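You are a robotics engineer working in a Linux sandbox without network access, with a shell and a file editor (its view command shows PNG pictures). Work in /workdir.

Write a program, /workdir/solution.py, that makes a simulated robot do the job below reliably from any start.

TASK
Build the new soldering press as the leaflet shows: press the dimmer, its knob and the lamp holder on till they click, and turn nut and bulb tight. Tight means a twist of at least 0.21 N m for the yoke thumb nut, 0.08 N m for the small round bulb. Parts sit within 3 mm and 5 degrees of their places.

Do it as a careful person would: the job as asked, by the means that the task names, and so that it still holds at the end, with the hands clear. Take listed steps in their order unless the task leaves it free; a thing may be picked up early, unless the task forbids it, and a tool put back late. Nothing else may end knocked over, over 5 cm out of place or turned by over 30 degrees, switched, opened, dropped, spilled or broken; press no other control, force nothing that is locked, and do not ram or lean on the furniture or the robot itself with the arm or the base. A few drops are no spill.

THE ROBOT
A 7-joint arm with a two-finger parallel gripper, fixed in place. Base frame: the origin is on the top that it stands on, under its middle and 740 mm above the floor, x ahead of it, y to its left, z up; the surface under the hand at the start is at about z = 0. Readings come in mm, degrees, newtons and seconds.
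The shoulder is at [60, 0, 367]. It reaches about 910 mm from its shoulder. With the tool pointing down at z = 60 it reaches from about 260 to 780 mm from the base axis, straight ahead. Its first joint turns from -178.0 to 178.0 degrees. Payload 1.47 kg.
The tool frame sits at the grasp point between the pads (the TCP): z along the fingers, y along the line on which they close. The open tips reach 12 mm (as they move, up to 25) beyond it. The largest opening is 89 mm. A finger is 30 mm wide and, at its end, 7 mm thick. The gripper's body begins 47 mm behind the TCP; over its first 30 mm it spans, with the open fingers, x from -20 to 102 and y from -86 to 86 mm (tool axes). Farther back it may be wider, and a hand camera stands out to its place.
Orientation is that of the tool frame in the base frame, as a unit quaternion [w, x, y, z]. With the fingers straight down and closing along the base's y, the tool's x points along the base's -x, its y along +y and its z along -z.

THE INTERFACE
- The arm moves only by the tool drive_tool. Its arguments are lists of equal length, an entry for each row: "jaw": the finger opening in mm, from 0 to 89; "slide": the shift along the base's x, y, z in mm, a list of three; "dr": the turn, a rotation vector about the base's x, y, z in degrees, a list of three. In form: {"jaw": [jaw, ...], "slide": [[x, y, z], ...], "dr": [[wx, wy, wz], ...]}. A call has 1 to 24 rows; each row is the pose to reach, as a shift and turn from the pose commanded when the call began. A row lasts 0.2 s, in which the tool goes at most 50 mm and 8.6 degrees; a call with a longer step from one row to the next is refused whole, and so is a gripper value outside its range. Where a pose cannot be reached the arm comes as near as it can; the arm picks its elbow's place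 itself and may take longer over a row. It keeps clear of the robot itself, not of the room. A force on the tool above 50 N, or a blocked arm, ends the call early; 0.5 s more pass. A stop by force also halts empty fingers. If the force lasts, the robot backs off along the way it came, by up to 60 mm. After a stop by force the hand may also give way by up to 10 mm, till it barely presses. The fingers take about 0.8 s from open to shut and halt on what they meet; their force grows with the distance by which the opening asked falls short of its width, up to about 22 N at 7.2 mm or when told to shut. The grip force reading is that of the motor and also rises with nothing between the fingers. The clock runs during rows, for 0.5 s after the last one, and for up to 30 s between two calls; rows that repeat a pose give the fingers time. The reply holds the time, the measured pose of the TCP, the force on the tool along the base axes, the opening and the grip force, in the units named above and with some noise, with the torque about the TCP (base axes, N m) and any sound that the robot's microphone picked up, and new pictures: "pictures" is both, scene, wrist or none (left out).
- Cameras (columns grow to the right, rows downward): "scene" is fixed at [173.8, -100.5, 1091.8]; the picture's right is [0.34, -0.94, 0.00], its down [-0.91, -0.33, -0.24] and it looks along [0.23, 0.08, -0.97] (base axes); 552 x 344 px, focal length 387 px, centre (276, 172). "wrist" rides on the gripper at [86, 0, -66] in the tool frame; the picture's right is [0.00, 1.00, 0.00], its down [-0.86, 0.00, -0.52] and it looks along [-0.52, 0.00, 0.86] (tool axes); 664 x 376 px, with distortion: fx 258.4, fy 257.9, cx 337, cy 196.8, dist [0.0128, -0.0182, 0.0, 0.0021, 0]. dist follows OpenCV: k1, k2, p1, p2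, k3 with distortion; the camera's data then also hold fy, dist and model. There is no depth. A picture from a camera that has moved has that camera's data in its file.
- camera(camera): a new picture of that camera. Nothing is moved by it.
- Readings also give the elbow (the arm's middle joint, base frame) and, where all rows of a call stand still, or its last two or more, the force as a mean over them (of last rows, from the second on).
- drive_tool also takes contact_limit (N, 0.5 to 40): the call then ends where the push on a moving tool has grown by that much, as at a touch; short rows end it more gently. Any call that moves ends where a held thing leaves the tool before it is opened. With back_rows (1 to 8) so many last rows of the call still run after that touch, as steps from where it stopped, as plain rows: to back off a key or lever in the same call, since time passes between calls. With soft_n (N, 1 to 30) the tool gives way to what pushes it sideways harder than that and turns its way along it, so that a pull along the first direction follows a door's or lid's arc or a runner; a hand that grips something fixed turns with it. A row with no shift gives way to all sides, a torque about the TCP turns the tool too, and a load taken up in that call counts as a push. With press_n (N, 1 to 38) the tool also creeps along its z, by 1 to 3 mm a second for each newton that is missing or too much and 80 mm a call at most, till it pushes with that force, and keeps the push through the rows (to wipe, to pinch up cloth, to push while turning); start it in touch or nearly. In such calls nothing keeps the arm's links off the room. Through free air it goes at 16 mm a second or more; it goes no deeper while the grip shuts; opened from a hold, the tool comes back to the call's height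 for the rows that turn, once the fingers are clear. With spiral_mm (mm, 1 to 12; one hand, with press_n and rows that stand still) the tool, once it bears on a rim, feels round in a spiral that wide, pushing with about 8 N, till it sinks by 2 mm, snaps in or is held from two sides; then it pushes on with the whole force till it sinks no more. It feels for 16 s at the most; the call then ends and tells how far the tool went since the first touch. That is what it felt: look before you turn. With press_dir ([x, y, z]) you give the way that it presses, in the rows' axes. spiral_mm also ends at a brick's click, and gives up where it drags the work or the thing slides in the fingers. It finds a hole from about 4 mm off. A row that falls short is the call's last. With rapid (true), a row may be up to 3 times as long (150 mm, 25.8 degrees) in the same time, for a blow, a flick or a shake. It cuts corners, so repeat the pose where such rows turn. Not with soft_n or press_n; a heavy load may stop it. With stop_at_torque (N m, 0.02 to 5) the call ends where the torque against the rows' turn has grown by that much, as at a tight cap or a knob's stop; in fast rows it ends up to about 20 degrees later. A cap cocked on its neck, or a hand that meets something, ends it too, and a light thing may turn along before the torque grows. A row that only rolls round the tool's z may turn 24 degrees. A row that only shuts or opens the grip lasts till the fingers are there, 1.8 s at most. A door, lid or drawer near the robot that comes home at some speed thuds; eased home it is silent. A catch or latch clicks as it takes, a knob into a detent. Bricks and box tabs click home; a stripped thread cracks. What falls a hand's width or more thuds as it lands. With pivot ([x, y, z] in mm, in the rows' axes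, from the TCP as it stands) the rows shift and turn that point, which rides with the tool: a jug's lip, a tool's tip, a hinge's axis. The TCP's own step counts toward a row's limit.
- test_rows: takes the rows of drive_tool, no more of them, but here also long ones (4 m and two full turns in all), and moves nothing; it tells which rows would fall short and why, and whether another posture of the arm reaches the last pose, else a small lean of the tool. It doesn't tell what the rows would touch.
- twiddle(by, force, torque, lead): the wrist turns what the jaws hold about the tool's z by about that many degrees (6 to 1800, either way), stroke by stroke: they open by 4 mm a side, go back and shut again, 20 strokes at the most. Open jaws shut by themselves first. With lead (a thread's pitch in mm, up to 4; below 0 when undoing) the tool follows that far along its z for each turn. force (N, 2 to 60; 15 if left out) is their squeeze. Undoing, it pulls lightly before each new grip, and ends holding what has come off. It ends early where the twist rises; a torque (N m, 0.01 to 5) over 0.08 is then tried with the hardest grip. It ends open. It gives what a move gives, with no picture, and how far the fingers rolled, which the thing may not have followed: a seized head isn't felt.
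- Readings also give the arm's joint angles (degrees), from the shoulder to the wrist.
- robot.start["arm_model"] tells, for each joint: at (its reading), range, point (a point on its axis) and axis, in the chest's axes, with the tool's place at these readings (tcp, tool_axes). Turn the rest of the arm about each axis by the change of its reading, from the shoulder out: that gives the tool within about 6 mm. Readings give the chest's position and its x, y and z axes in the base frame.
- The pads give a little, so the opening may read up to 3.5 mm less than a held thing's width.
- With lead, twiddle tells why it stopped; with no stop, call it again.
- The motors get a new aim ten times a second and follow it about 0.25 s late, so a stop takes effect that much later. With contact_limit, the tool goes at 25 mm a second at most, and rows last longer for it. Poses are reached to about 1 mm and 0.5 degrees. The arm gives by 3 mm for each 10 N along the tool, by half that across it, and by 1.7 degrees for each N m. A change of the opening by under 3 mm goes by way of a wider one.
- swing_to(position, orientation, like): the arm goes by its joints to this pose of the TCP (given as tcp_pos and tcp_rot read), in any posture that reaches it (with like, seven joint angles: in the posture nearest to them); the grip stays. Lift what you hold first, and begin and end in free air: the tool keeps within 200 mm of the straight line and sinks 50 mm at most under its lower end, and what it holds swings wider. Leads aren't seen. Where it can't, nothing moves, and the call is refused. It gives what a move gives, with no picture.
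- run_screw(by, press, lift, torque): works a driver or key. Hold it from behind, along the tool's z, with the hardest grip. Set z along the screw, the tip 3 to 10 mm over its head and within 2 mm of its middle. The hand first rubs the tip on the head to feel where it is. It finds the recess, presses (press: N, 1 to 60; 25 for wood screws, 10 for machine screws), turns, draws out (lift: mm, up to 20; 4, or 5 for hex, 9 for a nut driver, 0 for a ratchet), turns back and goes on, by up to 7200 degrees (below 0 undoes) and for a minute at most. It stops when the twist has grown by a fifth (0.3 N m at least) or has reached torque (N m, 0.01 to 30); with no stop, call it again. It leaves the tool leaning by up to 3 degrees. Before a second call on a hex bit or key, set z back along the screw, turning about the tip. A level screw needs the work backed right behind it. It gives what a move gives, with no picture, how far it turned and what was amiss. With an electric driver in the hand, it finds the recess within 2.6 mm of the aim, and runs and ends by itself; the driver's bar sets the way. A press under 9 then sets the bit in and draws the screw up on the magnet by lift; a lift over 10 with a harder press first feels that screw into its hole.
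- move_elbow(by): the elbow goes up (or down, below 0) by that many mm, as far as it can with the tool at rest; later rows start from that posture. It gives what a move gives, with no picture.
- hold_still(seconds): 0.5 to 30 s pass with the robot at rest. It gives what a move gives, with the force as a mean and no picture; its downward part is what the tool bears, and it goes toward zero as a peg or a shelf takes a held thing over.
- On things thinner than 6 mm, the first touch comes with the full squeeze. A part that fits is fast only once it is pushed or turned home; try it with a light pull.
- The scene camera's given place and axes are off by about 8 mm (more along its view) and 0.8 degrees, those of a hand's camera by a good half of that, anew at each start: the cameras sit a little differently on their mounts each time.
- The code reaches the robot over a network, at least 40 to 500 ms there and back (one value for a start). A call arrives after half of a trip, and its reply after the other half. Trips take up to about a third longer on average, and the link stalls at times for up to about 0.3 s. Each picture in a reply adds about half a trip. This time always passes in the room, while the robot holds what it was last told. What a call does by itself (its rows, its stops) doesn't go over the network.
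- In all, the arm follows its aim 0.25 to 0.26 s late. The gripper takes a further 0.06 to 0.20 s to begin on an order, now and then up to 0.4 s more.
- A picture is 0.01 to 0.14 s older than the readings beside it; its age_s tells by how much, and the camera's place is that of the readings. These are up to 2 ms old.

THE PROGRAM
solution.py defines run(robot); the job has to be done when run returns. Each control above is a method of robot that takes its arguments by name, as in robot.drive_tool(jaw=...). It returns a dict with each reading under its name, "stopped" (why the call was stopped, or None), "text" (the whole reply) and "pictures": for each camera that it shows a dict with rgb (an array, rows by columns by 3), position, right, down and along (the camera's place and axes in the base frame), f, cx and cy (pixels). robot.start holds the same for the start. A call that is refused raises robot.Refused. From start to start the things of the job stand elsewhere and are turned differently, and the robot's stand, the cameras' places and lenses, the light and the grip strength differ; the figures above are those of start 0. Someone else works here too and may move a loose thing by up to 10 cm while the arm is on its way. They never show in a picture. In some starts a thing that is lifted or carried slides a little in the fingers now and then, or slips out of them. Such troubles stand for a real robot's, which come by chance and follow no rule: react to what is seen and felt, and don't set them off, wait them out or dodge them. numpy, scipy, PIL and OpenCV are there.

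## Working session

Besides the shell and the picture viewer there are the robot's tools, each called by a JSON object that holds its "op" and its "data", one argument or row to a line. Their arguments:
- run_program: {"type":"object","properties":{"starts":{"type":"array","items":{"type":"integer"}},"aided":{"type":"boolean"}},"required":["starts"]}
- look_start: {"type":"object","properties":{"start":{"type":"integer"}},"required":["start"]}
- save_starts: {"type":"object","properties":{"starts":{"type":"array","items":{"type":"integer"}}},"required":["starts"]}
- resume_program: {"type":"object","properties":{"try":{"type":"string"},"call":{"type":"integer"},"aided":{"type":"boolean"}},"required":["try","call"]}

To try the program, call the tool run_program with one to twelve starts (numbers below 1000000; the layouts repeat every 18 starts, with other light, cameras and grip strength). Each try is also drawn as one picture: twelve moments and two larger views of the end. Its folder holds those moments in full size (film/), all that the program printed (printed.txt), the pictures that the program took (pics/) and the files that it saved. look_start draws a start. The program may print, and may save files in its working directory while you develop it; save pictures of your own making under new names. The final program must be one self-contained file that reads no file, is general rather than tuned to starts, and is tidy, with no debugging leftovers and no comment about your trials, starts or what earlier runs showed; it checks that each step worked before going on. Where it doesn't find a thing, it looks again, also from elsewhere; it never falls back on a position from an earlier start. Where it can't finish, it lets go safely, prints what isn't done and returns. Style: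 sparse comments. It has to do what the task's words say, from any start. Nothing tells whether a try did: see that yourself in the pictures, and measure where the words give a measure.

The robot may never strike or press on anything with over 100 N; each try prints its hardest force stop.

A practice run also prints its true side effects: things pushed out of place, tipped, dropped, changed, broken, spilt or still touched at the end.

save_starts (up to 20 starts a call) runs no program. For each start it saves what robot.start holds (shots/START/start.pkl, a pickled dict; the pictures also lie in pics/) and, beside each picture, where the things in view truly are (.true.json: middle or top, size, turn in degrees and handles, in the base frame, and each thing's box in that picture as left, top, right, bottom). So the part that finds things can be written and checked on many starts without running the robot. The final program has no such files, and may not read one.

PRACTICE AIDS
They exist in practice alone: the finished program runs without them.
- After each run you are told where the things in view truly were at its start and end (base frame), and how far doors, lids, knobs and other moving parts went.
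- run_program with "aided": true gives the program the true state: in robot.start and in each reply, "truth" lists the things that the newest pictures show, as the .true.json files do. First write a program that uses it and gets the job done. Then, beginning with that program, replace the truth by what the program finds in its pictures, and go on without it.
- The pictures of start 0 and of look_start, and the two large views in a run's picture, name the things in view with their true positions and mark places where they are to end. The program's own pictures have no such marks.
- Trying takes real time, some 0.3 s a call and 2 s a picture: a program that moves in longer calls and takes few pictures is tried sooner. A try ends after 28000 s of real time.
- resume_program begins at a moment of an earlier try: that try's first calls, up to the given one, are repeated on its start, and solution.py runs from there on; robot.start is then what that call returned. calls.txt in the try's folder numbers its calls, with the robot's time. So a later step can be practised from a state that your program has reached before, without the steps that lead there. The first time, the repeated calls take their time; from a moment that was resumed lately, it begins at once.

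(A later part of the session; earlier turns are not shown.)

```bash
cd /workdir; cat src/50_arm.py src/55_watch.py
```

```text
# ---------------------------------------------------------------- moving

class Trouble(Exception):
    pass


class Dropped(Trouble):
    pass


def tool_pose(reading):
    w, x, y, z = reading['tcp_rot']
    T = shift(reading['tcp_pos'])
    T[:3, :3] = Rotation.from_quat([x, y, z, w]).as_matrix()
    return T


def room_for(T, q, blocks, hand):
    return np.minimum(clearance(placed(T, hand), blocks), clearance(arm_balls(q), blocks))


def spaced(path, step, angle=8.0):
    """Rows along a dense path, none longer than the given step."""
    rows, last = [], path[0]
    for T, after in zip(path[1:], path[2:] + [None]):
        if after is None or np.any(np.array(gap(last, after)) > (step, angle)):
            rows += line(last, T, step, angle)
            last = T
    return rows


class Arm:
    def __init__(self, robot):
        self.robot = robot
        self.reading = robot.start
        self.jaw = 89.0
        self.snaps = self.pops = 0  # snap joints heard to take and to come off
        self.resume()

    @property
    def tool(self):
        return tool_pose(self.reading)

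    @property
    def joints(self):
        return np.array(self.reading['joint angles'])

    @property
    def opening(self):
        return self.reading['opening']

    @property
    def force(self):
        return np.array(self.reading.get('mean force') or self.reading['ft_force'])

    def resume(self):
        """Takes the measured pose for the commanded one; later readings refine that."""
        self.aim, self.readings = shift(-self.give()) @ self.tool, 1

    def give(self):
        """How far the present force pushes the tool from its commanded place."""
        force, z = self.force, self.tool[:3, 2]
        return 0.15 * (force + z * (force @ z)) * (np.linalg.norm(force) > 3)

    def call(self, name, **arguments):
        try:
            reply = getattr(self.robot, name)(**arguments)
        except self.robot.Refused as refusal:
            raise Trouble(f'{name} was refused: {refusal}')
        heard = reply.get('heard') or ''
        self.snaps += heard.count('snap')
        self.pops += heard.count('pop')
        if 'tcp_pos' in reply:
            self.reading = reply
        return reply

    def rows(self, poses, jaw=None, **options):
        """Runs through the poses; tells whether the last one was reached without a stop."""
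        self.jaw = self.jaw if jaw is None else float(np.clip(jaw, 0, 89))
        poses = list(poses)
        while poses:
            some, poses = poses[:24], poses[24:]
            self.call('drive_tool', jaw=[self.jaw] * len(some),
                      slide=[(T[:3, 3] - self.aim[:3, 3]).tolist() for T in some],
                      dr=[rotvec(T @ inv(self.aim)).tolist() for T in some], **options)
            stop = self.reading['stopped']
            if stop and 'line' in stop:
                path = sum((line(a, b, 0.1, 0.2) for a, b in zip([self.aim] + some, some)), [self.aim])
                self.aim = min(path, key=lambda T: sum(gap(T, self.tool)))
            elif stop and 'measured' in stop:
                self.aim = self.tool
            elif stop or 'press_n' in options or 'soft_n' in options:
                self.resume()
            else:
                self.aim = some[-1]
            if stop:
                return False
        if not options and np.linalg.norm(self.force) < 2.5 and gap(self.aim, self.tool)[0] < 8:
            self.readings = min(self.readings + 1, 4)
            self.aim = blend(self.aim, self.tool, 1 / self.readings)
        return True

    def straight(self, goal, step=30.0, **options):
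        return self.rows(line(self.aim, goal, step, 8), **options)

    def raise_by(self, height, **options):
        return self.straight(shift(height * Z) @ self.aim, **options)

    def touch(self, goal, limit, step=5.0):
        """Goes straight to the goal unless something is met; tells whether it got there."""
        return self.rows(line(self.aim, goal, step, 2), contact_limit=limit)

    def settle(self, goal, tolerance, point=(0, 0, 0)):
        """Nudges the tool till this point of it is over its goal. The joints' steps fall differently at each height."""
        for rise in (0, 0.5, -0.5, 1, 0.25, 1.4, -0.25, 0.75, -0.8, 1.2, 0):
            miss = apply(goal, point) - apply(self.tool, point)
            if np.hypot(*miss[:2]) < tolerance and abs(miss[2]) < 1.8:
                break
            if not self.rows([shift(miss * (0.5, 0.5, 1) + rise * Z) @ self.aim], contact_limit=5):
                break

    def set_jaw(self, jaw):
        self.rows([self.aim], jaw)

    def swing(self, T, q):
        x, y, z, w = Rotation.from_matrix(T[:3, :3]).as_quat()
        self.call('swing_to', position=T[:3, 3].tolist(), orientation=[w, x, y, z], like=q.tolist())
        self.resume()
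        return not self.reading['stopped']

    def route(self, goal, q_goal, blocks, hand):
        """Up, across by the joints and down again, as low as is clear of the blocks."""
        start, q_start = self.aim, self.joints
        spare = room_for([start, goal], [q_start, q_goal], blocks, hand) - 2.5
        lowest = min(start[2, 3], goal[2, 3])

        def legs(T, q, height):
            rise = max(0, height - T[2, 3])
            inward = unit((SHOULDER - T[:3, 3]) * [1, 1, 0])
            ways = [(-T[:3, 2], 0), (2 * Z + inward, 0), (2 * Z - inward, 0), (Z, 20), (Z + inward, 0), (Z, 40)]
            for way, lean in [(Z, 0)] + ways * int(rise > 0):
                leaning = about(T[:3, 3], turn(np.cross(Z, inward), lean)) @ T
                leg = [T] + line(T, shift(unit(way) * rise / max(unit(way)[2], 0.5)) @ leaning, 12)
                q_leg, room = solve(leg, q)
                if room.min() > min(room[0], 0) - 1.5:
                    yield leg, q_leg, room_for(leg, q_leg, blocks, hand)

        def wanted(path, ends, most):
            run = np.cumsum([0] + [np.dot(gap(a, b), (1, 2)) for a, b in zip(path, path[1:])])
            ways = np.array([run, run[-1] - run])
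            return np.minimum(ends[:, None] + 0.08 * np.maximum(ways - 80, 0), most).min(0)

        for (least, most), rise in product(((11, 18), (3, 9)), (0, 40, 80, 120, 160, 200, 250, 300, 360, 430)):
            ends = np.minimum(spare, least)
            ups = [leg for leg in legs(start, q_start, lowest + rise) if leg[2].min() > ends[0]]
            downs = [leg for leg in legs(goal, q_goal, lowest + rise) if leg[2].min() > ends[1]]
            for (up, q_up, room_up), (down, q_down, room_down) in product(ups[:2], downs[:2]):
                n = int(np.abs(q_down[-1] - q_up[-1]).max() / 1.5 + gap(up[-1], down[-1])[0] / 25) + 2
                q_mid = np.linspace(q_up[-1], q_down[-1], n)
                across = [up[-1]] + list(chain(q_mid[1:-1])[2]) + [down[-1]]
                room = np.concatenate([room_up, room_for(across, q_mid, blocks, hand), room_down[::-1]])
                if np.all(room >= wanted(up + across + down[::-1], ends, most)):
                    return up, across, q_mid, down[::-1]
        raise Trouble('no clear way')

    def travel(self, goal, q_goal, blocks, hand):
        for _ in range(3):
            up, across, q_mid, down = self.route(goal, q_goal, blocks, hand)
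            if np.abs(q_mid[-1] - q_mid[0]).max() < 22:
                done = self.rows(spaced(up, 35) + spaced(across, 40) + spaced(down, 35))
            else:
                done = gap(up[0], up[-1])[0] < 1 or self.rows(spaced(up, 35))
                for k in swings(across):
                    done = done and self.swing(across[k], q_mid[k])
                done = done and self.rows(spaced([self.aim] + down, 35))
            if not done:
                raise Trouble(f'stopped on the way: {self.reading["stopped"]}')
            distance, angle = gap(self.tool, goal)
            if distance < 5 and angle < 2:
                return
            self.resume()
        raise Trouble('the arm falls short')


def swings(path):
    """Where to halt along a path by the joints, so that each piece is nearly straight and does not sag."""
    p = np.array(path)[:, :3, 3]
    bulge = np.linalg.norm(p - np.linspace(p[0], p[-1], len(p)), axis=1).max()
    if len(p) < 5 or (bulge < 120 and p[:, 2].min() > min(p[0, 2], p[-1, 2]) - 30):
        return [len(p) - 1]
    half = len(p) // 2
    return swings(path[:half + 1]) + [half + k for k in swings(path[half:])]
# ---------------------------------------------------------------- looking

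TABLE = block((-2000, 2000), (-2000, 2000), (-100, 0))
UNSEEN = block((-2000, 2000), (-2000, 2000), (0, 280))
FOUND = 0.6
FINE = (3, 1.5, 0.8, 0.6)


def yellow_spots(view, count=3):
    xs, ys = np.arange(0, 900, 4.0), np.arange(-700, 700, 4.0)
    grid = np.stack(np.broadcast_arrays(xs, ys[:, None], PLATE), -1)
    pixels = view.project(grid)
    r, g, b = np.moveaxis(view.sample(view.rgb, pixels).astype(np.float32) + 4, 2, 0)
    yellow = cv2.blur(np.clip(np.log(g * g / (r * b)), 0, 0.8) * (r > g) * (g > 50) * view.inside(pixels), (35, 35))
    for _ in range(count):
        j, i = np.unravel_index(yellow.argmax(), yellow.shape)
        yield grid[j, i] * (1, 1, 0)
        cv2.circle(yellow, (int(i), int(j)), 40, 0, -1)


def neighbours(base):
    """Keep-out zones round the work place: the wall, the other kits and their leaflets."""
    zones = [block((-1200, 1200), (460, 600), (0, 1500)), block((-1200, -350), (-110, 240), (0, 50)),
             block((490, 900), (-45, 115), (0, 60))]
    for x in ((-900, -370), (385, 900)):
        zones += moved(shift(0, 248, 0) @ turn(X, 61.6), [block(x, (0, 310), (-90, 0))])
    return moved(base, zones)


class Watcher(Arm):
    """Knows where things are."""

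    def __init__(self, robot):
        super().__init__(robot)
        self.lens = Lens()
        self.parts = kit()
        self.base, self.stand = Thing('base', base_shape()), Thing('stand', stand_shape())
        self.rack, self.leaflet = Thing('rack', rack_shape()), Thing('leaflet', leaflet_shape())
        self.things = {thing.name: thing for thing in
                       [self.base, self.stand, self.rack, self.leaflet] + list(self.parts.values())}
        self.zones = [UNSEEN]
        self.held = self.grasp = None
        self.width = 0.0

    def call(self, name, **arguments):
        reply = super().call(name, **arguments)
        if self.held and (self.opening < self.width - 7 or 'left the tool' in (reply['stopped'] or '')):
            part, self.held = self.held, None
            self.forget(part)
            part.lost_at = self.tool[:3, 3]
            self.resume()
            raise Dropped(f'the {part.name} slipped out of the fingers')
        return reply

    def forget(self, part):
        for rider in self.parts.values():
            if rider.parent is part:
                rider.put(rider.pose)
        part.put(None)

    def seat(self, step):
        return self.things[step.parent].pose @ step.seat

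    def screens(self, *without):
        return ROBOT + [b for thing in self.things.values() if thing not in without for b in thing.blocks]

    def obstacles(self, *without):
        return [TABLE] + self.zones + self.screens(self.held, *without)

    def hand(self):
        spheres = hand_balls(self.opening)
        if self.held:
            spheres = np.vstack([spheres, placed(inv(self.grasp), self.held.shape.balls)[0]])
        return spheres

    def go(self, T, q=None):
        self.travel(T, solve(T)[0][0] if q is None else q, self.obstacles(), self.hand())

    def snap(self):
        if self.held:
            self.held.put(self.tool @ inv(self.grasp))
        picture = self.call('camera', camera='wrist')['pictures']['wrist']
        self.lens.compare(picture['position'], self.tool)
        return View(picture, self.lens, self.tool, self.opening)

    def look(self, point, distance, lean=0.0, earlier=(), subject=None, size=15.0):
        """A picture of the point, if any place allows it, from another side than the earlier pictures."""
        sights = [-Z] + [np.sin(np.radians(a)) * compass(b) - np.cos(np.radians(a)) * Z
                         for a in (12, 24, 36, 48, 60) for b in range(0, 360, 30)]
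        marks = point + size * np.array([(0, 0, 0.3), (1, 0, 0), (-1, 0, 0), (0, 1, 0), (0, -1, 0)])
        screens, tools, costs = self.screens(subject, self.held), [], []
        for sight, far in product(sights, (1, 1.2, 1.5)):
            cost = (abs(angle_between(sight, -Z) - lean) / 15 + 4 * (far - 1)
                    + 6 * hidden(marks, point - sight * distance * far, screens).mean()
                    + sum(max(0, 50 - angle_between(sight, point - view.eye)) / 10 for view in earlier))
            for roll in (0, 35, -35, 70, -70):
                tools.append(camera_pose(point, sight, distance * far, roll))
                costs.append(cost + abs(roll) / 70)
        order = [i for i in np.argsort(costs) if tools[i][2, 2] < -0.25]
        for some in np.array_split(order, 4):
            T = np.array(tools)[some]
            q, room = solve(T)
            fine = (room > 5) & (room_for(T, q, self.obstacles(), self.hand()) > 14)
            effort = np.array(costs)[some] + np.abs(q - self.joints).max(1) / 60
            for i in [i for i in np.argsort(effort) if fine[i]][:3]:
                try:
                    self.go(T[i], q[i])
                except Trouble:
                    if self.reading['stopped']:
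                        raise
                    continue
                return [self.snap()]
        return []

    def find_base(self):
        self.raise_by(max(0, 420 - self.aim[2, 3]))
        for spot in yellow_spots(View(self.robot.start['pictures']['scene'], Lens())):
            views = []
            for lean in (0, 20):
                views += self.look(spot, 450, lean, views)
                if views:
                    chart = Chart(views, shift(spot), (200, 200), 2.5)
                    score, T = chart.search(self.base.shape, np.eye(4), range(0, 360, 3))[0]
                    if score > 0.5:
                        self.base.pose = T
                        return views
        raise Trouble('the base is not to be seen')

    def overview(self, lean=0):
        spots = ((-230, -150), (-230, 130), (30, 150), (290, 250), (290, -60), (30, -190))
        return sum((self.look(apply(self.base.pose, (x, y, 0)), 440, lean, subject=self.base) for x, y in spots), [])

    def calibrate(self, views, widths):
        known = [thing for thing in (self.base, self.stand, self.rack) if thing.local is not None]
        poses, _ = calibrate([(thing.shape, thing.pose) for thing in known], views, self.lens, widths)
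        for thing, T in zip(known, poses):
            thing.pose = shift(0, 0, -T[2, 3]) @ T
        seen = np.vstack([view.colours(self.base.shape, self.base.pose)[0] for view in views])
        self.lens.gain = (self.lens.gain * YELLOW / np.median(seen, 0)).astype(np.float32)

    def find_furniture(self, thing, views, middle, half, yaws, rise=4.0, shape=None):
        shape = shape or thing.shape
        chart = Chart(views, self.base.pose @ shift(*middle, 0), half, 3.0 if rise < 5 else 5.0, ROBOT, rise)
        fits = [fit(shape, T, views, (8, 8, 0.01, 0.01, 0.01, 3), self.screens(thing, *self.parts.values()))
                for _, T in chart.search(shape, np.eye(4), yaws, 3, 25)]
        best = max(fits, key=lambda f: f.support)
        if best.support > 0.33:
            thing.pose = best.pose
        return best.support > 0.33

    def find_stand(self, views):
        loaded = stand_shape()
        for name, place in STAND_PLACES.items():
            if 'rod' not in name and self.parts[name].parent in (None, self.stand):
                loaded.add(self.parts[name].shape, shift(place))
        return self.find_furniture(self.stand, views, (-230, 50), (250, 290), range(-45, 46, 3), shape=loaded)

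    def survey(self):
        views = self.find_base()
        for lean in (0, 18):
            views += self.overview(lean)
            self.calibrate(views, (8, 6, 4, 3, 2, 1))
            self.find_furniture(self.rack, views, (250, 60), (250, 300), range(0, 360, 3))
            if (self.find_furniture(self.leaflet, views, (0, 330), (400, 330), np.arange(-21, 22, 1.5), 268 / 12)
                    and self.find_stand(views)):
                break
        else:
            raise Trouble('the stand or the leaflet is not to be seen')
        for name, place in STAND_PLACES.items():
            self.parts[name].put(self.stand.pose @ shift(place), self.stand)
        self.calibrate(views, (2, 1))
        self.find_parts([part for part in self.parts.values() if part.local is None], views)
        self.zones = neighbours(self.base.pose)
        close = []
        for lean in (35, 35, 10):
            close += self.look(apply(self.base.pose, (0, -20, 35)), 200, lean, close, self.base)
        self.calibrate(views + close, (3, 2, 1, 0.7, 0.7))
        return views + close

    def find_again(self, thing):
        """Looks for the base, the stand or the rack round its last place."""
        views = []
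        for lean in (0, 22):
            views += self.look(thing.pose[:3, 3], 450, lean, views, thing)
        if thing is self.stand:
            return self.find_stand(views)
        middle = apply(inv(self.base.pose), thing.pose[:3, 3])[:2]
        return self.find_furniture(thing, views, middle, (260, 260), range(0, 360, 3))

    def refit(self, thing, views):
        """Follows small shifts of a thing; tells whether the pictures leave no doubt that it has stayed."""
        slack = (1.5, 1.5, 0.1, 0.05, 0.05, 0.5) if thing is self.base else (0.5, 0.5, 0.3, 0.3, 0.3, 1)
        found = fit(thing.shape, thing.pose, views, slack, self.screens(thing), pivot=thing.pose[:3, 3], widths=FINE)
        note('refit', thing.name, '%.2f n %d' % (found.support, found.count), (inv(thing.pose) @ found.pose)[:3, 3], rotvec(inv(thing.pose) @ found.pose))
        if found.support > 0.3 and found.count > 25:
            thing.pose = found.pose
        return found.support > 0.3 or found.count < 100

    def haunts(self, part):
        """Holes, pegs and seats that may hold the part, with the heights at which it can rest there."""
        step, found = STEPS[part.name], []
        if part.name in STAND_PLACES:
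            depth = {'iron': 100, 'rod': 32}.get(part.name.split()[-1], 12)
            found.append((self.stand.pose @ shift(STAND_PLACES[part.name]), [depth, 0]))
        if part.name in RACK_PLACES and self.rack.local is not None:
            found += [(self.rack.pose @ turn(Z, yaw) @ shift(RACK_PLACES[part.name]), [25, 0]) for yaw in (0, 180)]
        if step.parent == 'base' or self.things[step.parent].parent not in (None, self.stand):
            found.append((self.seat(step), step.rims + [0]))
        return found

    def sunk(self, part, T):
        """How far the part, at this pose, has to go up to be out of such a place."""
        depths = [heights[0] - H[2, 3] for place, heights in self.haunts(part) for H in [inv(place) @ T]
                  if np.hypot(*H[:2, 3]) < 6 and H[2, 3] > -6 and H[2, 2] > 0.975]
        return max([0] + depths)

    def judge(self, part, T, views, slack=(4, 4, 2, 3, 3, 8), widths=FINE):
        """The part fitted from this start, with a score for how well edges and colours agree."""
        screens = self.screens(part)
        found = fit(part.shape, T, views, slack, screens, widths=widths)
        likely = found.support * min(1, found.count / 50) + 0.5 * colour_match(part.shape, found.pose, views, screens)
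        found.score = likely / part.shape.cover
        if not self.sunk(part, found.pose):
            overlap = -clearance(placed(found.pose, part.shape.balls), screens + [TABLE])[0]
            found.score -= 0.05 * np.clip(overlap - 3, 0, 10)
        return found

    def find_parts(self, parts, views, middle=None, half=(400, 400), fallen=False):
        """Searches the views for the parts; those that are not there are forgotten."""
        area = self.base.pose.copy()
        area[:3, 3] = apply(area, (50, 40, 0)) if middle is None else middle * (1, 1, 0)
        tall = ROBOT + self.leaflet.blocks + self.base.blocks[-2:]
        chart = Chart(views, area, half, 2.0 if max(half) > 200 else 1.5, tall)
        starts = {}
        for part in parts:
            step = np.degrees(12 / np.linalg.norm(np.diff(part.shape.bounds, axis=0)))
            rests = part.rests if fallen or part.name in RACK_PLACES else part.rests[:1]
            hits = [hit for rest in rests for floor in (0, PLATE, 30)[:3 if fallen else 1]
                    for hit in chart.search(part.shape, shift(floor * Z) @ rest, part.yaws(rest, step), 3)]
            starts[part] = [T for _, T in sorted(hits, key=lambda hit: -hit[0])[:12 if fallen else 7]]
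            if fallen or part.name in RACK_PLACES:
                starts[part] += [T @ shift(h * Z) for T, heights in self.haunts(part) for h in heights]
            self.forget(part)
        for _ in range(min(2, len(parts))):
            for part in parts:
                best = max((self.judge(part, T, views) for T in starts[part]), key=lambda f: f.score)
                part.put(best.pose if best.score > FOUND else None)
                part.score = best.score
        note('found', *['%s %.2f' % (p.name, p.score) for p in parts])

    def look_at(self, part, lean, earlier):
        size = np.diff(part.shape.bounds, axis=0)[0]
        return self.look(part.middle, 150 + 0.7 * size.max(), lean, earlier, part, size.min() / 2)

    def close_up(self, part):
        """Two near pictures of the part, which is fitted anew if it is there."""
        views = []
        for lean in (40, 40) if part.middle[2] > 80 else (15, 35):
            views += self.look_at(part, lean, views)
        starts = [part.pose] + [shift(6 * d) @ part.pose for d in (X, -X, Y, -Y)]
        best = max((self.judge(part, T, views) for T in starts), key=lambda f: f.score)
        note('close', part.name, len(views), 'score %.2f support %.2f n %d' % (best.score, best.support, best.count), gap(best.pose, part.pose), best.pose[2, 2:])
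        if best.score < FOUND:
            return None
        part.pose = part.levelled(best.pose)
        return views

    def locate(self, part):
        """Finds the part: where it was last seen, then round that place, then all over the bench."""
        for attempt in range(6):
            if part.local is not None:
                views = self.close_up(part)
                if not views and part.parent is self.stand and self.find_again(self.stand):
                    views = self.close_up(part)
                if views:
                    return views
                part.lost_at = part.middle
                self.forget(part)
            if part.lost_at is not None and attempt < 2:
                views = []
                for lean in (0, 25, 25):
                    views += self.look(part.lost_at * (1, 1, 0), 360, lean, views)
                self.find_parts([part], views, part.lost_at, (170, 170), fallen=True)
            else:
                self.find_parts([part], self.overview(14 * (attempt % 3)), fallen=True)
            part.lost_at = None
        raise Trouble(f'the {part.name} is not to be seen')
```

```bash
cd /workdir; cat src/60_grasp.py src/65_handle.py
```

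```text
# ---------------------------------------------------------------- choosing grasps

PAD, SLACK, BACK, HOVER = 34.0, 11.0, 45.0, 14.0


def open_and_shut(width):
    """The hand's spheres round a part of this width; all but the fingers' get a margin."""
    spheres = np.vstack([hand_balls(width + SLACK), hand_balls(width)])
    spheres[:, 3] += np.interp(spheres[:, 2], (-60, -10), (4, 0))
    return np.unique(spheres, axis=0)


class Grasps:
    """Tool poses in the part's frame, with the widths that they close on and how poorly they hold."""

    def __init__(self, poses, widths, costs):
        self.poses, self.widths, self.costs = np.array(poses), np.array(widths), np.array(costs)

    @classmethod
    def on(cls, part):
        found = []
        weight = np.average(part.shape.balls[:, :3], 0, part.shape.balls[:, 3] ** 3)
        for axis, width, centre, half in part.grips:
            across, tip, half = np.cross(Z, axis), tip_reach(width), np.array(half, float)
            face = centre + np.array([(a, a, b) for a, b in product(np.linspace(-1, 1, 11), repeat=2)]) * half
            along = np.eye(3)[half.argmax()] * half.max()
            anchors = centre + np.outer((-0.55, 0, 0.55) if half.max() > 21 else [0], along)
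            hand = hand_balls(width + SLACK)
            hand = np.vstack([hand - (0, 0, back, 0) for back in (0, 15, 30)])
            for pitch, side in product(range(-170, 181, 10), (1, -1) if part.turns == 1 else [1]):
                z = np.sin(np.radians(pitch)) * across - np.cos(np.radians(pitch)) * Z
                for anchor, bite in product(anchors, (-6, -2, 1, 4, 8, 13, 19)):
                    G = frame(np.cross(side * axis, z), side * axis, z, anchor - z * (tip - bite))
                    p = apply(inv(G), face)
                    p = p[(np.abs(p[:, 0]) < 15) & (p[:, 2] < tip) & (p[:, 2] > tip - PAD)]
                    if len(p) > 10 and tip - p[:, 2].min() > 6:
                        lever = np.linalg.norm(np.cross(apply(G, p.mean(0)) - weight, Z))
                        cost = (8 / (np.linalg.norm(p[:, ::2].std(0)) + 2) + max(0, 13 - tip + p[:, 2].min()) / 4
                                + abs(p[:, 0].mean()) / 8 + lever / 25)
                        if clearance(placed(G, hand), part.shape.blocks)[0] > 2.5:
                            found.append((G, width, cost))
        return cls(*zip(*found))


def strain(T, hand, blocks, rise):
    """What speaks against these tool poses, for a part that comes or goes straight up and a hand that
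    comes or goes along its fingers."""
    cost = (np.degrees(np.arccos(np.clip(-T[:, 2, 2], -1, 1))) / 40) ** 2 + 4 * np.abs(T[:, 2, 1])
    live = np.flatnonzero((T[:, 2, 2] < 0.05) & (np.abs(T[:, 2, 1]) < 0.55))
    least = np.full(len(T), 60.0)
    stations = [(0, 0), (rise, 0), (0, BACK), (0, 15)] + [(up, 0) for up in np.arange(18, rise - 5, 18)]
    for up, back in stations:
        P = shift(up * Z) @ T[live] @ shift(-back * Z)
        least[live] = np.minimum(least[live], clearance(placed(P, hand), blocks))
        live = live[least[live] > 1.2]
    seed, spare = None, np.full(len(T), 99.0)
    for up, back in stations[:3]:
        if len(live):
            q, room = solve(shift(up * Z) @ T[live] @ shift(-back * Z), seed, 12 if seed is None else 7)
            spare[live] = np.minimum(spare[live], room)
            fine = (room > 2) & (clearance(arm_balls(q), blocks) > 10)
            live, seed = live[fine], q[fine]
    total = np.full(len(T), np.inf)
    if len(live):
        cost[live] += 2 * (solve(shift((rise + 70) * Z) @ T[live], seed, 8)[1] < 0)
    total[live] = (cost + 2.5 * np.exp(-least / 4) + 1.5 * np.exp(-spare / 10))[live]
    return total


def rate(poses, grasps, blocks, rise, wanted=True):
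    """The strain for each pose of the part with each grasp."""
    costs = np.full((len(poses), len(grasps.poses)), np.inf)
    for width in np.unique(grasps.widths):
        some = np.flatnonzero((grasps.widths == width) & wanted)
        T = (np.array(poses)[:, None] @ grasps.poses[some]).reshape(-1, 4, 4)
        costs[:, some] = strain(T, open_and_shut(width), blocks, rise).reshape(len(poses), -1)
    return costs


def ways_round(part, T):
    """The poses that look the same as this one; a round part that lies is taken from its sides only."""
    poses = T @ part.spins
    return poses if part.turns else poses[np.abs(poses[:, 2, 0]) < 0.55]


Hold = namedtuple('Hold', 'pose grasp width')


class Planner(Watcher):
    """Chooses how to take a part, and whether to set it down on the way for another grasp."""

    def __init__(self, robot):
        super().__init__(robot)
        self.grasps = {}

    def grasps_on(self, part):
        if part.shape not in self.grasps:
            self.grasps[part.shape] = Grasps.on(part)
        return self.grasps[part.shape]

    def lift(self, part):
        """How far the part has to go straight up to come free."""
        return max(20, self.sunk(part, part.pose) + 10)

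    def rate_seat(self, step, grasps, wanted=True):
        """For each grasp the least strain at the seat, and the part's pose when it is let go."""
        part, seat = self.parts[step.part], self.seat(step)
        blocks = self.obstacles(part)
        best, where = np.full(len(grasps.poses), np.inf), np.zeros((len(grasps.poses), 4, 4))
        entry = seat @ shift(step.rims[0] * Z)
        eyes = ((shift(HOVER * Z) @ entry @ part.spins)[:, None] @ grasps.poses @ CAMERA)[..., :3, 3]
        blind = hidden(eyes.reshape(-1, 3), entry[:3, 3] + Z, moved(np.eye(4), self.base.blocks[-2:-1], 5))
        blind = 1.5 * blind.reshape(eyes.shape[:2])
        for drop in (0, 15, 30, 50, 75, 110) if step.slides else [0]:
            poses = seat @ shift(drop * Z) @ part.spins
            costs = rate(poses, grasps, blocks, step.rims[0] - drop + HOVER, wanted & (best > drop / 8 + 1.5))
            costs += drop / 8 + blind
            better = costs.min(0) < best
            best[better], where[better] = costs.min(0)[better], poses[costs.argmin(0)[better]]
        return best, where

    def free_spot(self, part):
        grid = np.array([(x, y, 0) for x in range(-300, 301, 15) for y in range(-300, 216, 15)], float)
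        spots = apply(self.base.pose, grid)
        probes = np.column_stack([spots + 12 * Z, np.full(len(spots), 60.0)])[:, None]
        tall = probes + (0, 0, 90, 30)
        blocks = self.zones + self.screens(part)
        room = np.minimum(clearance(probes, blocks), 25) + 0.5 * np.minimum(clearance(tall, blocks), 25)
        seam = np.abs(grid[:, 1] + 110) < 30
        reach = np.abs(np.linalg.norm(spots - SHOULDER * (1, 1, 0), axis=1) - 400)
        return spots[(room - 0.15 * reach - 10 * seam).argmax()]

    def stages(self, part, grasps, wanted=True):
        """Ways to set the part down on free bench: the poses that look alike, and their strains."""
        spot, blocks, found = shift(self.free_spot(part)), self.obstacles(part), []
        for rest in part.rests[:3 if part.turns else 2]:
            for yaw in part.yaws(rest, 45):
                poses = ways_round(part, spot @ turn(Z, yaw) @ rest)
                found.append((poses, rate(poses, grasps, blocks, 20, wanted) + 3 + 3 * (rest[2, 2] < 0.99)))
        return found

    def plan(self, step):
        """How to take the part, and where to set it down first if that grasp does not do for its seat."""
        part = self.parts[step.part]
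        grasps, poses = self.grasps_on(part), ways_round(part, part.pose)
        slant = np.degrees(np.arccos(np.clip(-grasps.poses[:, 2, 2], -1, 1)))
        for most in (15, 65, 181):
            taking = rate(poses, grasps, self.obstacles(part), self.lift(part), slant < most) + grasps.costs
            ahead = self.rate_seat(step, grasps, np.isfinite(taking.min(0)))[0]
            if (taking + ahead).min() < 4 + most / 16:
                break
        stage = [None] * len(ahead)
        if (taking + ahead).min() > 11:
            ahead, stages = self.rate_seat(step, grasps)[0], self.stages(part, grasps)
            for _ in range(2):
                rest_costs = [(costs + grasps.costs + ahead).min() for _, costs in stages]
                for (places, costs), onward in zip(stages, rest_costs):
                    for g in np.flatnonzero(costs.min(0) + onward < ahead):
                        ahead[g], stage[g] = costs[:, g].min() + onward, places[costs[:, g].argmin()]
        k, g = np.unravel_index((taking + ahead).argmin(), taking.shape)
        if not np.isfinite(taking[k, g] + ahead[g]):
            raise Trouble(f'no grasp fits the {part.name}')
        note('plan', part.name, 'slant %.0f hold %.1f take %.1f ahead %.1f' % (slant[g], grasps.costs[g], taking[k, g] - grasps.costs[g], ahead[g]), 'stage' if stage[g] is not None else '', grasps.poses[g][:3, 3])
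        return Hold(poses[k], grasps.poses[g], grasps.widths[g]), stage[g]
# ---------------------------------------------------------------- taking and letting go

def centred(H, grasp):
    """The part's pose in the tool's frame, once the fingers have pushed it to their middle."""
    at = apply(H @ grasp, 15 * Z)
    return shift(0, -at[1], 0) @ about(at, swing_onto(H[:3, :3] @ grasp[:3, 1], Y)) @ H


class Handler(Planner):
    def reach(self, part, views, hold):
        """Brings the open fingers round the part, after a last look at it."""
        T, grasp, self.width = hold
        self.set_jaw(hold.width + SLACK)
        self.go(T @ grasp @ shift(-BACK * Z))
        view = self.snap()
        near, both = (self.judge(part, T, some, (2, 2, 1, 1, 1, 3), FINE[1:]) for some in ([view], views + [view]))
        note('before', part.name, 'score %.2f support %.2f n %d' % (near.score, near.support, near.count), gap(near.pose, T), gap(both.pose, T))
        if near.score < 0.45 and near.count > 25:
            raise Trouble(f'the {part.name} is no longer there')
        part.pose = T = part.levelled(both.pose) if T[2, 2] > 0.995 else both.pose
        self.straight(T @ grasp @ shift(-(BACK - 5) * Z))
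        if not self.touch(T @ grasp, 6):
            self.back_off()
            raise Trouble(f'the fingers met something at the {part.name}')
        self.settle(T @ grasp, 0.6)

    def shut(self, part):
        self.set_jaw(0)
        note('closed', self.opening, self.width, self.reading['grasp_force'], self.force)
        if not self.width - 5 < self.opening < self.width + 2.5:
            self.width = max(self.width, self.opening)
            self.let_go()
            raise Trouble(f'the {part.name} is not between the fingers')

    def take(self, part, views, hold):
        self.reach(part, views, hold)
        self.shut(part)
        lift = self.lift(part)
        self.held, self.grasp = part, inv(centred(inv(self.tool) @ part.pose, hold.grasp))
        self.check_grasp(self.snap(), slides=False)
        top = self.aim[2, 3] + lift
        for _ in range(3):
            if self.touch(shift((top - self.aim[2, 3]) * Z) @ self.aim, 12):
                return
        self.let_go()
        raise Trouble(f'the {part.name} does not come free')

    def check_grasp(self, view, slides=True):
        """Fits the held part to a picture, also for the case that it has slid down or turned between the pads."""
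        part, tool = self.held, view.tool
        start, pad, y = tool @ inv(self.grasp), apply(tool, 15 * Z), tool[:3, 1]
        down = unit(y * y[2] - Z)

        def fitted(falls, angles, play):
            fits = [fit(part.shape, shift(fall * down) @ about(pad, turn(y, angle)) @ start, [view],
                        (0.25, 0.15, play[0], 0.1, play[1], 0.2), self.screens(part),
                        frame(np.cross(y, down), y, down), pad, FINE) for fall, angle in product(falls, angles)]
            for found in fits:
                found.score = found.support / part.shape.cover - np.dot(gap(found.pose, start), (0.006, 0.006))
            return max(fits, key=lambda found: found.score)

        best = steady = fitted([0], [0], (0.25, 0.25))
        if slides:
            fallen = fitted((0, 3, 6, 9, 13), [0], (1.5, 0.3))
            turned = fitted((0, 3, 6, 9, 13), (-12, -6, 0, 6, 12), (1.5, 1.5))
            best = max((steady, fallen), key=lambda found: found.score)
            note('in hand', part.name, 'n %d' % steady.count, *[x for f in (steady, fallen, turned) for d in [inv(tool) @ f.pose @ inv(start) @ tool] for x in ('%.2f' % f.score, apply(d, 15 * Z) - 15 * Z, rotvec(d)[1])], 'TURNED' * int(turned.score > max(1.2 * best.score + 0.04, 0.3)))
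            if turned.score > max(1.2 * best.score + 0.04, 0.3):
                best = turned
        note('held', part.name, '%.2f' % best.score, apply(inv(tool) @ best.pose @ inv(start) @ tool, 15 * Z) - 15 * Z)
        self.grasp = inv(best.pose) @ tool
        part.put(best.pose)

    def back_off(self):
        self.straight(self.aim @ shift(-BACK * Z), 10)

    def let_go(self):
        if self.held:
            self.held.put(self.tool @ inv(self.grasp))
        self.held = None
        self.set_jaw(self.width + SLACK)
        self.back_off()

    def set_down(self, place):
        self.go(shift(20 * Z) @ place @ self.grasp)
        self.check_grasp(self.snap())
        self.straight(shift(10 * Z) @ place @ self.grasp)
        self.touch(shift(-6 * Z) @ place @ self.grasp, 3, 1.5)
        self.let_go()

    def put_aside(self):
        """Sets the held part down on free bench, as it is held if none of its steady poses can be reached."""
        part = self.held
        stages = self.stages(part, Grasps([self.grasp], [self.width], [0]))
        poses, costs = min(stages, key=lambda stage: stage[1].min())
        if np.isfinite(costs.min()):
            return self.set_down(poses[costs.argmin()])
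        T = self.tool.copy()
        T[:3, 3] = self.free_spot(part)
        lowest = placed(T, self.hand())[0]
        self.go(shift((20 - (lowest[:, 2] - lowest[:, 3]).min()) * Z) @ T)
        self.touch(shift(-30 * Z) @ self.aim, 3, 1.5)
        self.let_go()
```

```bash
cd /workdir; cat src/68_mount.py src/70_job.py
```

```text
# ---------------------------------------------------------------- mounting

PAD_FRICTION = 0.6


def stairs(top, bottom, rims):
    """Heights on the way down, close together where something may be met."""
    heights = []
    while top > bottom or not heights:
        top = max(bottom, top - (1.3 if any(-3 < top - rim < 7.5 for rim in rims) else 3.5))
        heights.append(top)
    return heights


class Guess:
    """Where a hole may be, given the spots at which it was not. The fingers centre a part along their closing line."""
    GRID = np.stack(np.meshgrid(*[np.arange(-7, 7.1, 0.25)] * 2), -1)

    def __init__(self, closing):
        self.odds = (1 + ((self.GRID ** 2).sum(-1) + (self.GRID @ closing) ** 2) / 4) ** -2.2

    def next_after(self, missed):
        self.odds *= 1 - 0.9 * np.exp(-(np.linalg.norm(self.GRID - missed, axis=-1) / 0.7) ** 4)
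        return self.GRID.reshape(-1, 2)[cv2.GaussianBlur(self.odds, (0, 0), 2).argmax()]


class Fitter(Handler):
    def over_seat(self, step):
        return (inv(self.seat(step)) @ self.tool @ inv(self.grasp))[:3, 3]

    def hover(self, step):
        """Brings the held part over its seat and lines it up; gives the height at which it is to be let go."""
        part, parent = self.held, self.things[step.parent]
        for _ in range(4):
            cost, where = self.rate_seat(step, Grasps([self.grasp], [self.width], [0]))
            if not np.isfinite(cost[0]):
                raise Trouble(f'the {part.name} cannot be seated with this grasp')
            spin = inv(self.seat(step)) @ where[0]
            drop, spin[2, 3] = spin[2, 3], step.rims[0]
            planned = self.seat(step) @ spin @ self.grasp
            self.go(shift(HOVER * Z) @ planned)
            view = self.snap()
            if not self.refit(self.base, [view]):
                self.find_again(self.base)
                continue
            self.check_grasp(view)
            if parent is not self.base:
                self.refit(parent, [view])
            goal = self.seat(step) @ spin @ self.grasp
            if np.all(np.array(gap(goal, planned)) < (4, 3)):
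                goal = shift(6 * Z) @ goal
                self.rows(line(self.aim, goal, 5, 2) + [goal])
                self.settle(goal, 0.45, inv(self.grasp)[:3, 3])
                return step.thread.release if step.thread else drop
        raise Trouble(f'the {part.name} could not be lined up')

    def lower(self, step, goal, tries):
        """Feels the held part down to this height over its seat; on a rim it tries spot after spot."""
        axes = self.seat(step)[:3, :3]
        inside = max(step.rims[-1] - 8, step.rims[-1] / 2)
        level, wanted, blocked, guess = np.inf, np.zeros(2), 0, None
        for _ in range(tries):
            top = self.over_seat(step)[2]
            heights = stairs(top, goal or -5, step.rims + [0])
            arrived = self.rows([shift((h - top) * axes[:, 2]) @ self.aim for h in heights],
                                contact_limit=7 if top < inside else 3.5)
            *spot, height = self.over_seat(step)
            note('  at', np.array(spot + [height]), 'F', self.force, '' if arrived else 'touch')
            if arrived or height < goal + 2.5:
                return True
            if height < level - 3:
                blocked, guess = 0, Guess((self.tool[:3, 1] @ axes)[:2])
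            level, blocked = height, blocked + 1
            if height < inside and blocked > 3:
                return True
            if height < inside or (blocked == 1 and min(abs(height - rim) for rim in step.rims) > 4):
                self.rows([shift(self.tool[:3, 3] - self.aim[:3, 3] + Z) @ self.aim])
                wanted = np.array(spot)
                continue
            last, wanted = wanted, guess.next_after(spot)
            lifted = shift(3 * axes[:, 2]) @ self.aim
            self.rows([lifted, lifted, shift(axes[:, :2] @ (wanted - (last + spot) / 2)) @ lifted])
        return False

    def insert(self, step):
        for tries in (14, 24, 36):
            if self.lower(step, self.hover(step), tries):
                return
            self.raise_by(step.rims[0] + HOVER - self.over_seat(step)[2], step=5)
        raise Trouble(f'the {step.part} does not go in')

    def press(self, snaps):
        """Pushes the gripped part down till it has snapped, and lets go while the push is on."""
        for force in (3, 5, 7, 9, 12):
            eased = shift(0.15 * self.force * (1, 1, 0)) @ self.aim
            self.rows([eased] * 7, press_n=force, press_dir=[0, 0, -1])
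            note('press', force, self.force, 'snaps', self.snaps, 'pops', self.pops)
            if self.snaps > snaps:
                break
        self.let_go()

    def press_again(self, part):
        grasps, poses = self.grasps_on(part), ways_round(part, part.pose)
        costs = rate(shift(-2 * Z) @ poses, grasps, self.obstacles(part), 4) + grasps.costs
        k, g = np.unravel_index(costs.argmin(), costs.shape)
        if not np.isfinite(costs[k, g]):
            raise Trouble(f'no grasp fits the {part.name}')
        note('press again', part.name, 'slant %.0f' % angle_between(grasps.poses[g][:3, 2], -Z))
        self.reach(part, [], Hold(poses[k], grasps.poses[g], grasps.widths[g]))
        snaps = self.snaps
        self.shut(part)
        self.press(snaps)

    def secure(self):
        """Presses the mounted snap-on parts, the nearest first, until all have clicked and none has come off."""
        parts = [self.parts[name] for name, step in STEPS.items() if step.click and self.parts[name].parent]
        parts.sort(key=lambda part: np.linalg.norm((part.parent if part.parent in parts else part).middle
                                                   - self.tool[:3, 3]))
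        for part in parts * 3:
            if self.snaps - self.pops < len(parts):
                self.press_again(part)
        if self.snaps - self.pops < len(parts):
            raise Trouble('a snap-on part does not click')

    def screw_grasp(self, step):
        """The tool's pose round a threaded part at the start of the longest free roll, its joints, and that roll."""
        part = self.parts[step.part]
        _, width, centre, half = part.grips[0]
        tips = centre[2] - (half[2] or 11)
        T = frame(Y, X, -Z, apply(self.seat(step), (tips + tip_reach(width)) * Z))
        T = T @ turn(Z, -first_guess(T[None])[0, 6])
        q = solve(T)[0][0]
        angles = np.arange(-165, 166, 5)
        poses = np.array([T @ turn(Z, a - q[6]) for a in angles])
        room = np.min([clearance(placed(shift(up * Z) @ poses, open_and_shut(width)), self.obstacles(part))
                       for up in (0, BACK / 2, BACK)], 0)
        runs = [list(run) for free, run in groupby(range(len(angles)), lambda i: room[i] > 2.5) if free]
        if not runs:
            raise Trouble(f'there is no room to turn the {part.name}')
        run = max(runs, key=len)
        stroke = min(len(run) - 1, int(72 / step.thread.pitch))
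        first = run[(len(run) - 1 - stroke) // 2]
        return poses[first], np.append(q[:6], angles[first]), 5 * stroke

    def roll(self, angle):
        if not self.swing(self.tool @ turn(Z, angle), self.joints + np.eye(7)[6] * angle):
            raise Trouble(f'stopped while turning: {self.reading["stopped"]}')

    def pinch(self, force):
        """Closes bit by bit on a fixed part; tells whether the grip got so hard before the part pushed to a side."""
        for jaw in np.arange(self.width + 1.3, self.width - 10, -1.3):
            self.rows([self.aim] * 3, jaw)
            note('   jaw', jaw, self.opening, self.reading['grasp_force'], 'side %.2f' % (self.force @ self.tool[:3, 1]), self.force)
            if abs(self.force @ self.tool[:3, 1]) > max(1.6, force / 2):
                return False
            if self.reading['grasp_force'] > force:
                break
        return True

    def centred_on_grip(self, T):
        """The pose moved along the closing line to where the pinched part is felt to be."""
        y = self.tool[:3, 1]
        side = self.force @ y
        off = side / 7 + np.sign(side) * (abs(side) > 1) * np.clip(self.opening - self.width, 0, 3) / 2
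        return shift(y * ((self.tool[:3, 3] - T[:3, 3]) @ y + off)) @ T

    def twist(self):
        """The mean torque with which the part resists being turned clockwise."""
        twists = []
        while len(twists) < 2 or (len(twists) < 6 and np.mean(twists) > 0.025):
            twists.append(self.call('hold_still', seconds=0.5)['ft_torque'][2])
        return np.mean(twists)

    def screw(self, step):
        """Turns the part down and tight in strokes. A light grip, which slips, limits the torque."""
        part, torque = self.parts[step.part], step.thread.torque
        self.width = part.grips[0][1]
        T, q, stroke = self.screw_grasp(step)
        T = shift((part.middle - T[:3, 3]) * (0.5, 0.5, 0)) @ T
        firm = 1000 * torque / (PAD_FRICTION * self.width)
        force, twist, there = firm / 2, 0, False
        for count in range(26):
            if there:
                self.roll(q[6] - self.joints[6])
            else:
                self.set_jaw(self.width + SLACK)
                self.go(T @ shift(-BACK * Z), q)
                if not self.touch(T, 4):
                    self.back_off()
                    raise Trouble(f'the fingers met something at the {part.name}')
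            self.settle(T, 0.3)
            pops = self.pops
            note('  settled', self.tool[:3, 3] - T[:3, 3], 'axis', T[:3, 3] - self.seat(step)[:3, 3], 'stroke', stroke)
            if self.pinch(max(force, firm * count / 18)) and self.pops == pops:
                T = self.centred_on_grip(T)
                self.roll(min(stroke, 30) if twist > 0.4 * torque else stroke)
                twist = self.twist()
                note('turned', 'twist %.3f' % twist, self.reading['grasp_force'], 'side %.2f' % (self.force @ self.tool[:3, 1]), self.force, self.tool[:3, 3] - T[:3, 3])
                if twist > 0.4 * torque:
                    force = max(firm, self.reading['grasp_force'] + 1)
            there = self.pops == pops
            if there:
                T = self.centred_on_grip(T)
            self.set_jaw(self.width + SLACK)
            if not there:
                self.back_off()
                self.secure()
                twist = 0
            elif twist > torque:
                return self.back_off()
        self.back_off()
        raise Trouble(f'the {part.name} does not come tight')
# ---------------------------------------------------------------- the job

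class Builder(Fitter):
    def __init__(self, robot):
        super().__init__(robot)
        self.done = set()

    def accept(self, step, T, screwed):
        """Keeps the part with what carries it, if this pose is its seat or, till it is screwed down, its thread."""
        part, seat = self.parts[step.part], self.seat(step)
        x, y, height = (inv(seat) @ T)[:3, 3]
        angle = min(gap(T, place)[1] for place in seat @ part.spins) if part.turns else angle_between(T[:3, 2], Z)
        fine = np.hypot(x, y) < 2.8 and -2.8 < height < (11 if step.thread and not screwed else 2.8) and angle < 4.5
        if fine:
            part.put(part.levelled(T), self.things[step.parent])
        return fine

    def in_seat(self, step, views, screwed):
        part, seat = self.parts[step.part], self.seat(step)
        place = min(seat @ part.spins, key=lambda T: gap(T, part.pose)[1])
        rests = [0] + step.rims[-1:] + ([4, 8] if step.thread else [])
        best = max((self.judge(part, place @ shift(h * Z), views, (1, 1, 2, 1.5, 1.5, 2)) for h in rests),
                   key=lambda found: found.score)
        note('seated?', part.name, 'score %.2f support %.2f n %d' % (best.score, best.support, best.count), (inv(seat) @ best.pose)[:3, 3], 'tilt %.1f' % angle_between(best.pose[:3, 2], Z))
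        return best.score > FOUND and self.accept(step, best.pose, screwed)

    def confirm(self, step, views, screwed=True):
        """Looks from several sides whether the part is in its seat."""
        part = self.parts[step.part]
        size = np.diff(part.shape.bounds, axis=0)[0]
        middle = apply(self.seat(step), part.shape.middle)
        for lean in (45, 35, 55):
            views = views + self.look(middle, 150 + 0.7 * size.max(), lean, views, part, size.min() / 2)
            if len(views) > 1 and self.in_seat(step, views[-2:], screwed):
                return True
        return False

    def mount(self, step):
        """Takes the part to its seat, by way of the bench if it needs another grasp."""
        part = self.parts[step.part]
        for _ in range(4):
            views = self.locate(part)
            if self.accept(step, part.pose, screwed=False):
                return
            hold, stage = self.plan(step)
            self.take(part, views, hold)
            if stage is None:
                break
            self.set_down(stage)
        else:
            raise Trouble(f'the {part.name} could not be taken the right way round')
        snaps = self.snaps
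        self.insert(step)
        if step.click:
            self.press(snaps)
        else:
            self.let_go()
        if not self.confirm(step, [self.snap()], screwed=False):
            raise Trouble(f'the {part.name} is not in its seat')

    def assemble(self, step):
        self.mount(step)
        self.secure()
        if step.thread:
            self.screw(step)
            if not self.confirm(step, [self.snap()]):
                raise Trouble(f'the {step.part} is not screwed home')
        self.done.add(step.part)

    def review(self):
        """Looks whether the base is in place, and the mounted parts that nothing else holds down."""
        views = []
        for _ in range(3):
            views += self.look(apply(self.base.pose, (0, -10, 80)), 330, 40, views, self.base)
        if not self.refit(self.base, views):
            self.find_again(self.base)
        covered = {STEPS[name].parent for name in self.done}
        for name, step in STEPS.items():
            if name in self.done - covered and not step.slides:
                if not self.in_seat(step, views, True) and not self.confirm(step, []):
                    self.done.remove(name)

    def recover(self, trouble):
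        self.resume()
        if self.held:
            self.put_aside()
        if isinstance(trouble, Dropped):
            self.set_jaw(self.width + SLACK)
            self.touch(self.aim @ shift(-BACK * Z), 8)
        if isinstance(trouble, Dropped) or 'stopped' in str(trouble):
            self.review()

    def build(self):
        setbacks = dict.fromkeys(STEPS, 0)
        while len(self.done) < len(STEPS):
            step = next(step for name, step in STEPS.items() if name not in self.done)
            checkpoint(self, step.part)
            try:
                self.assemble(step)
                if len(self.done) == len(STEPS):
                    self.review()
            except Trouble as trouble:
                print(f'{step.part}: {trouble}')
                setbacks[step.part] += 1
                if setbacks[step.part] > 5:
                    return
                with suppress(Trouble):
                    self.recover(trouble)

    def leave(self):
        if self.held:
            self.put_aside()
        self.look(apply(self.base.pose, (0, -60, 100)), 420, 20, subject=self.base)


def run(robot):
    builder = Builder(robot)
    try:
        restore(builder) or builder.survey()
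        builder.build()
        builder.leave()
    except Trouble as trouble:
        print(trouble)
    missing = [name for name in STEPS if name not in builder.done]
    print('Not done: ' + ', '.join(missing) if missing else 'The press is built.')
```

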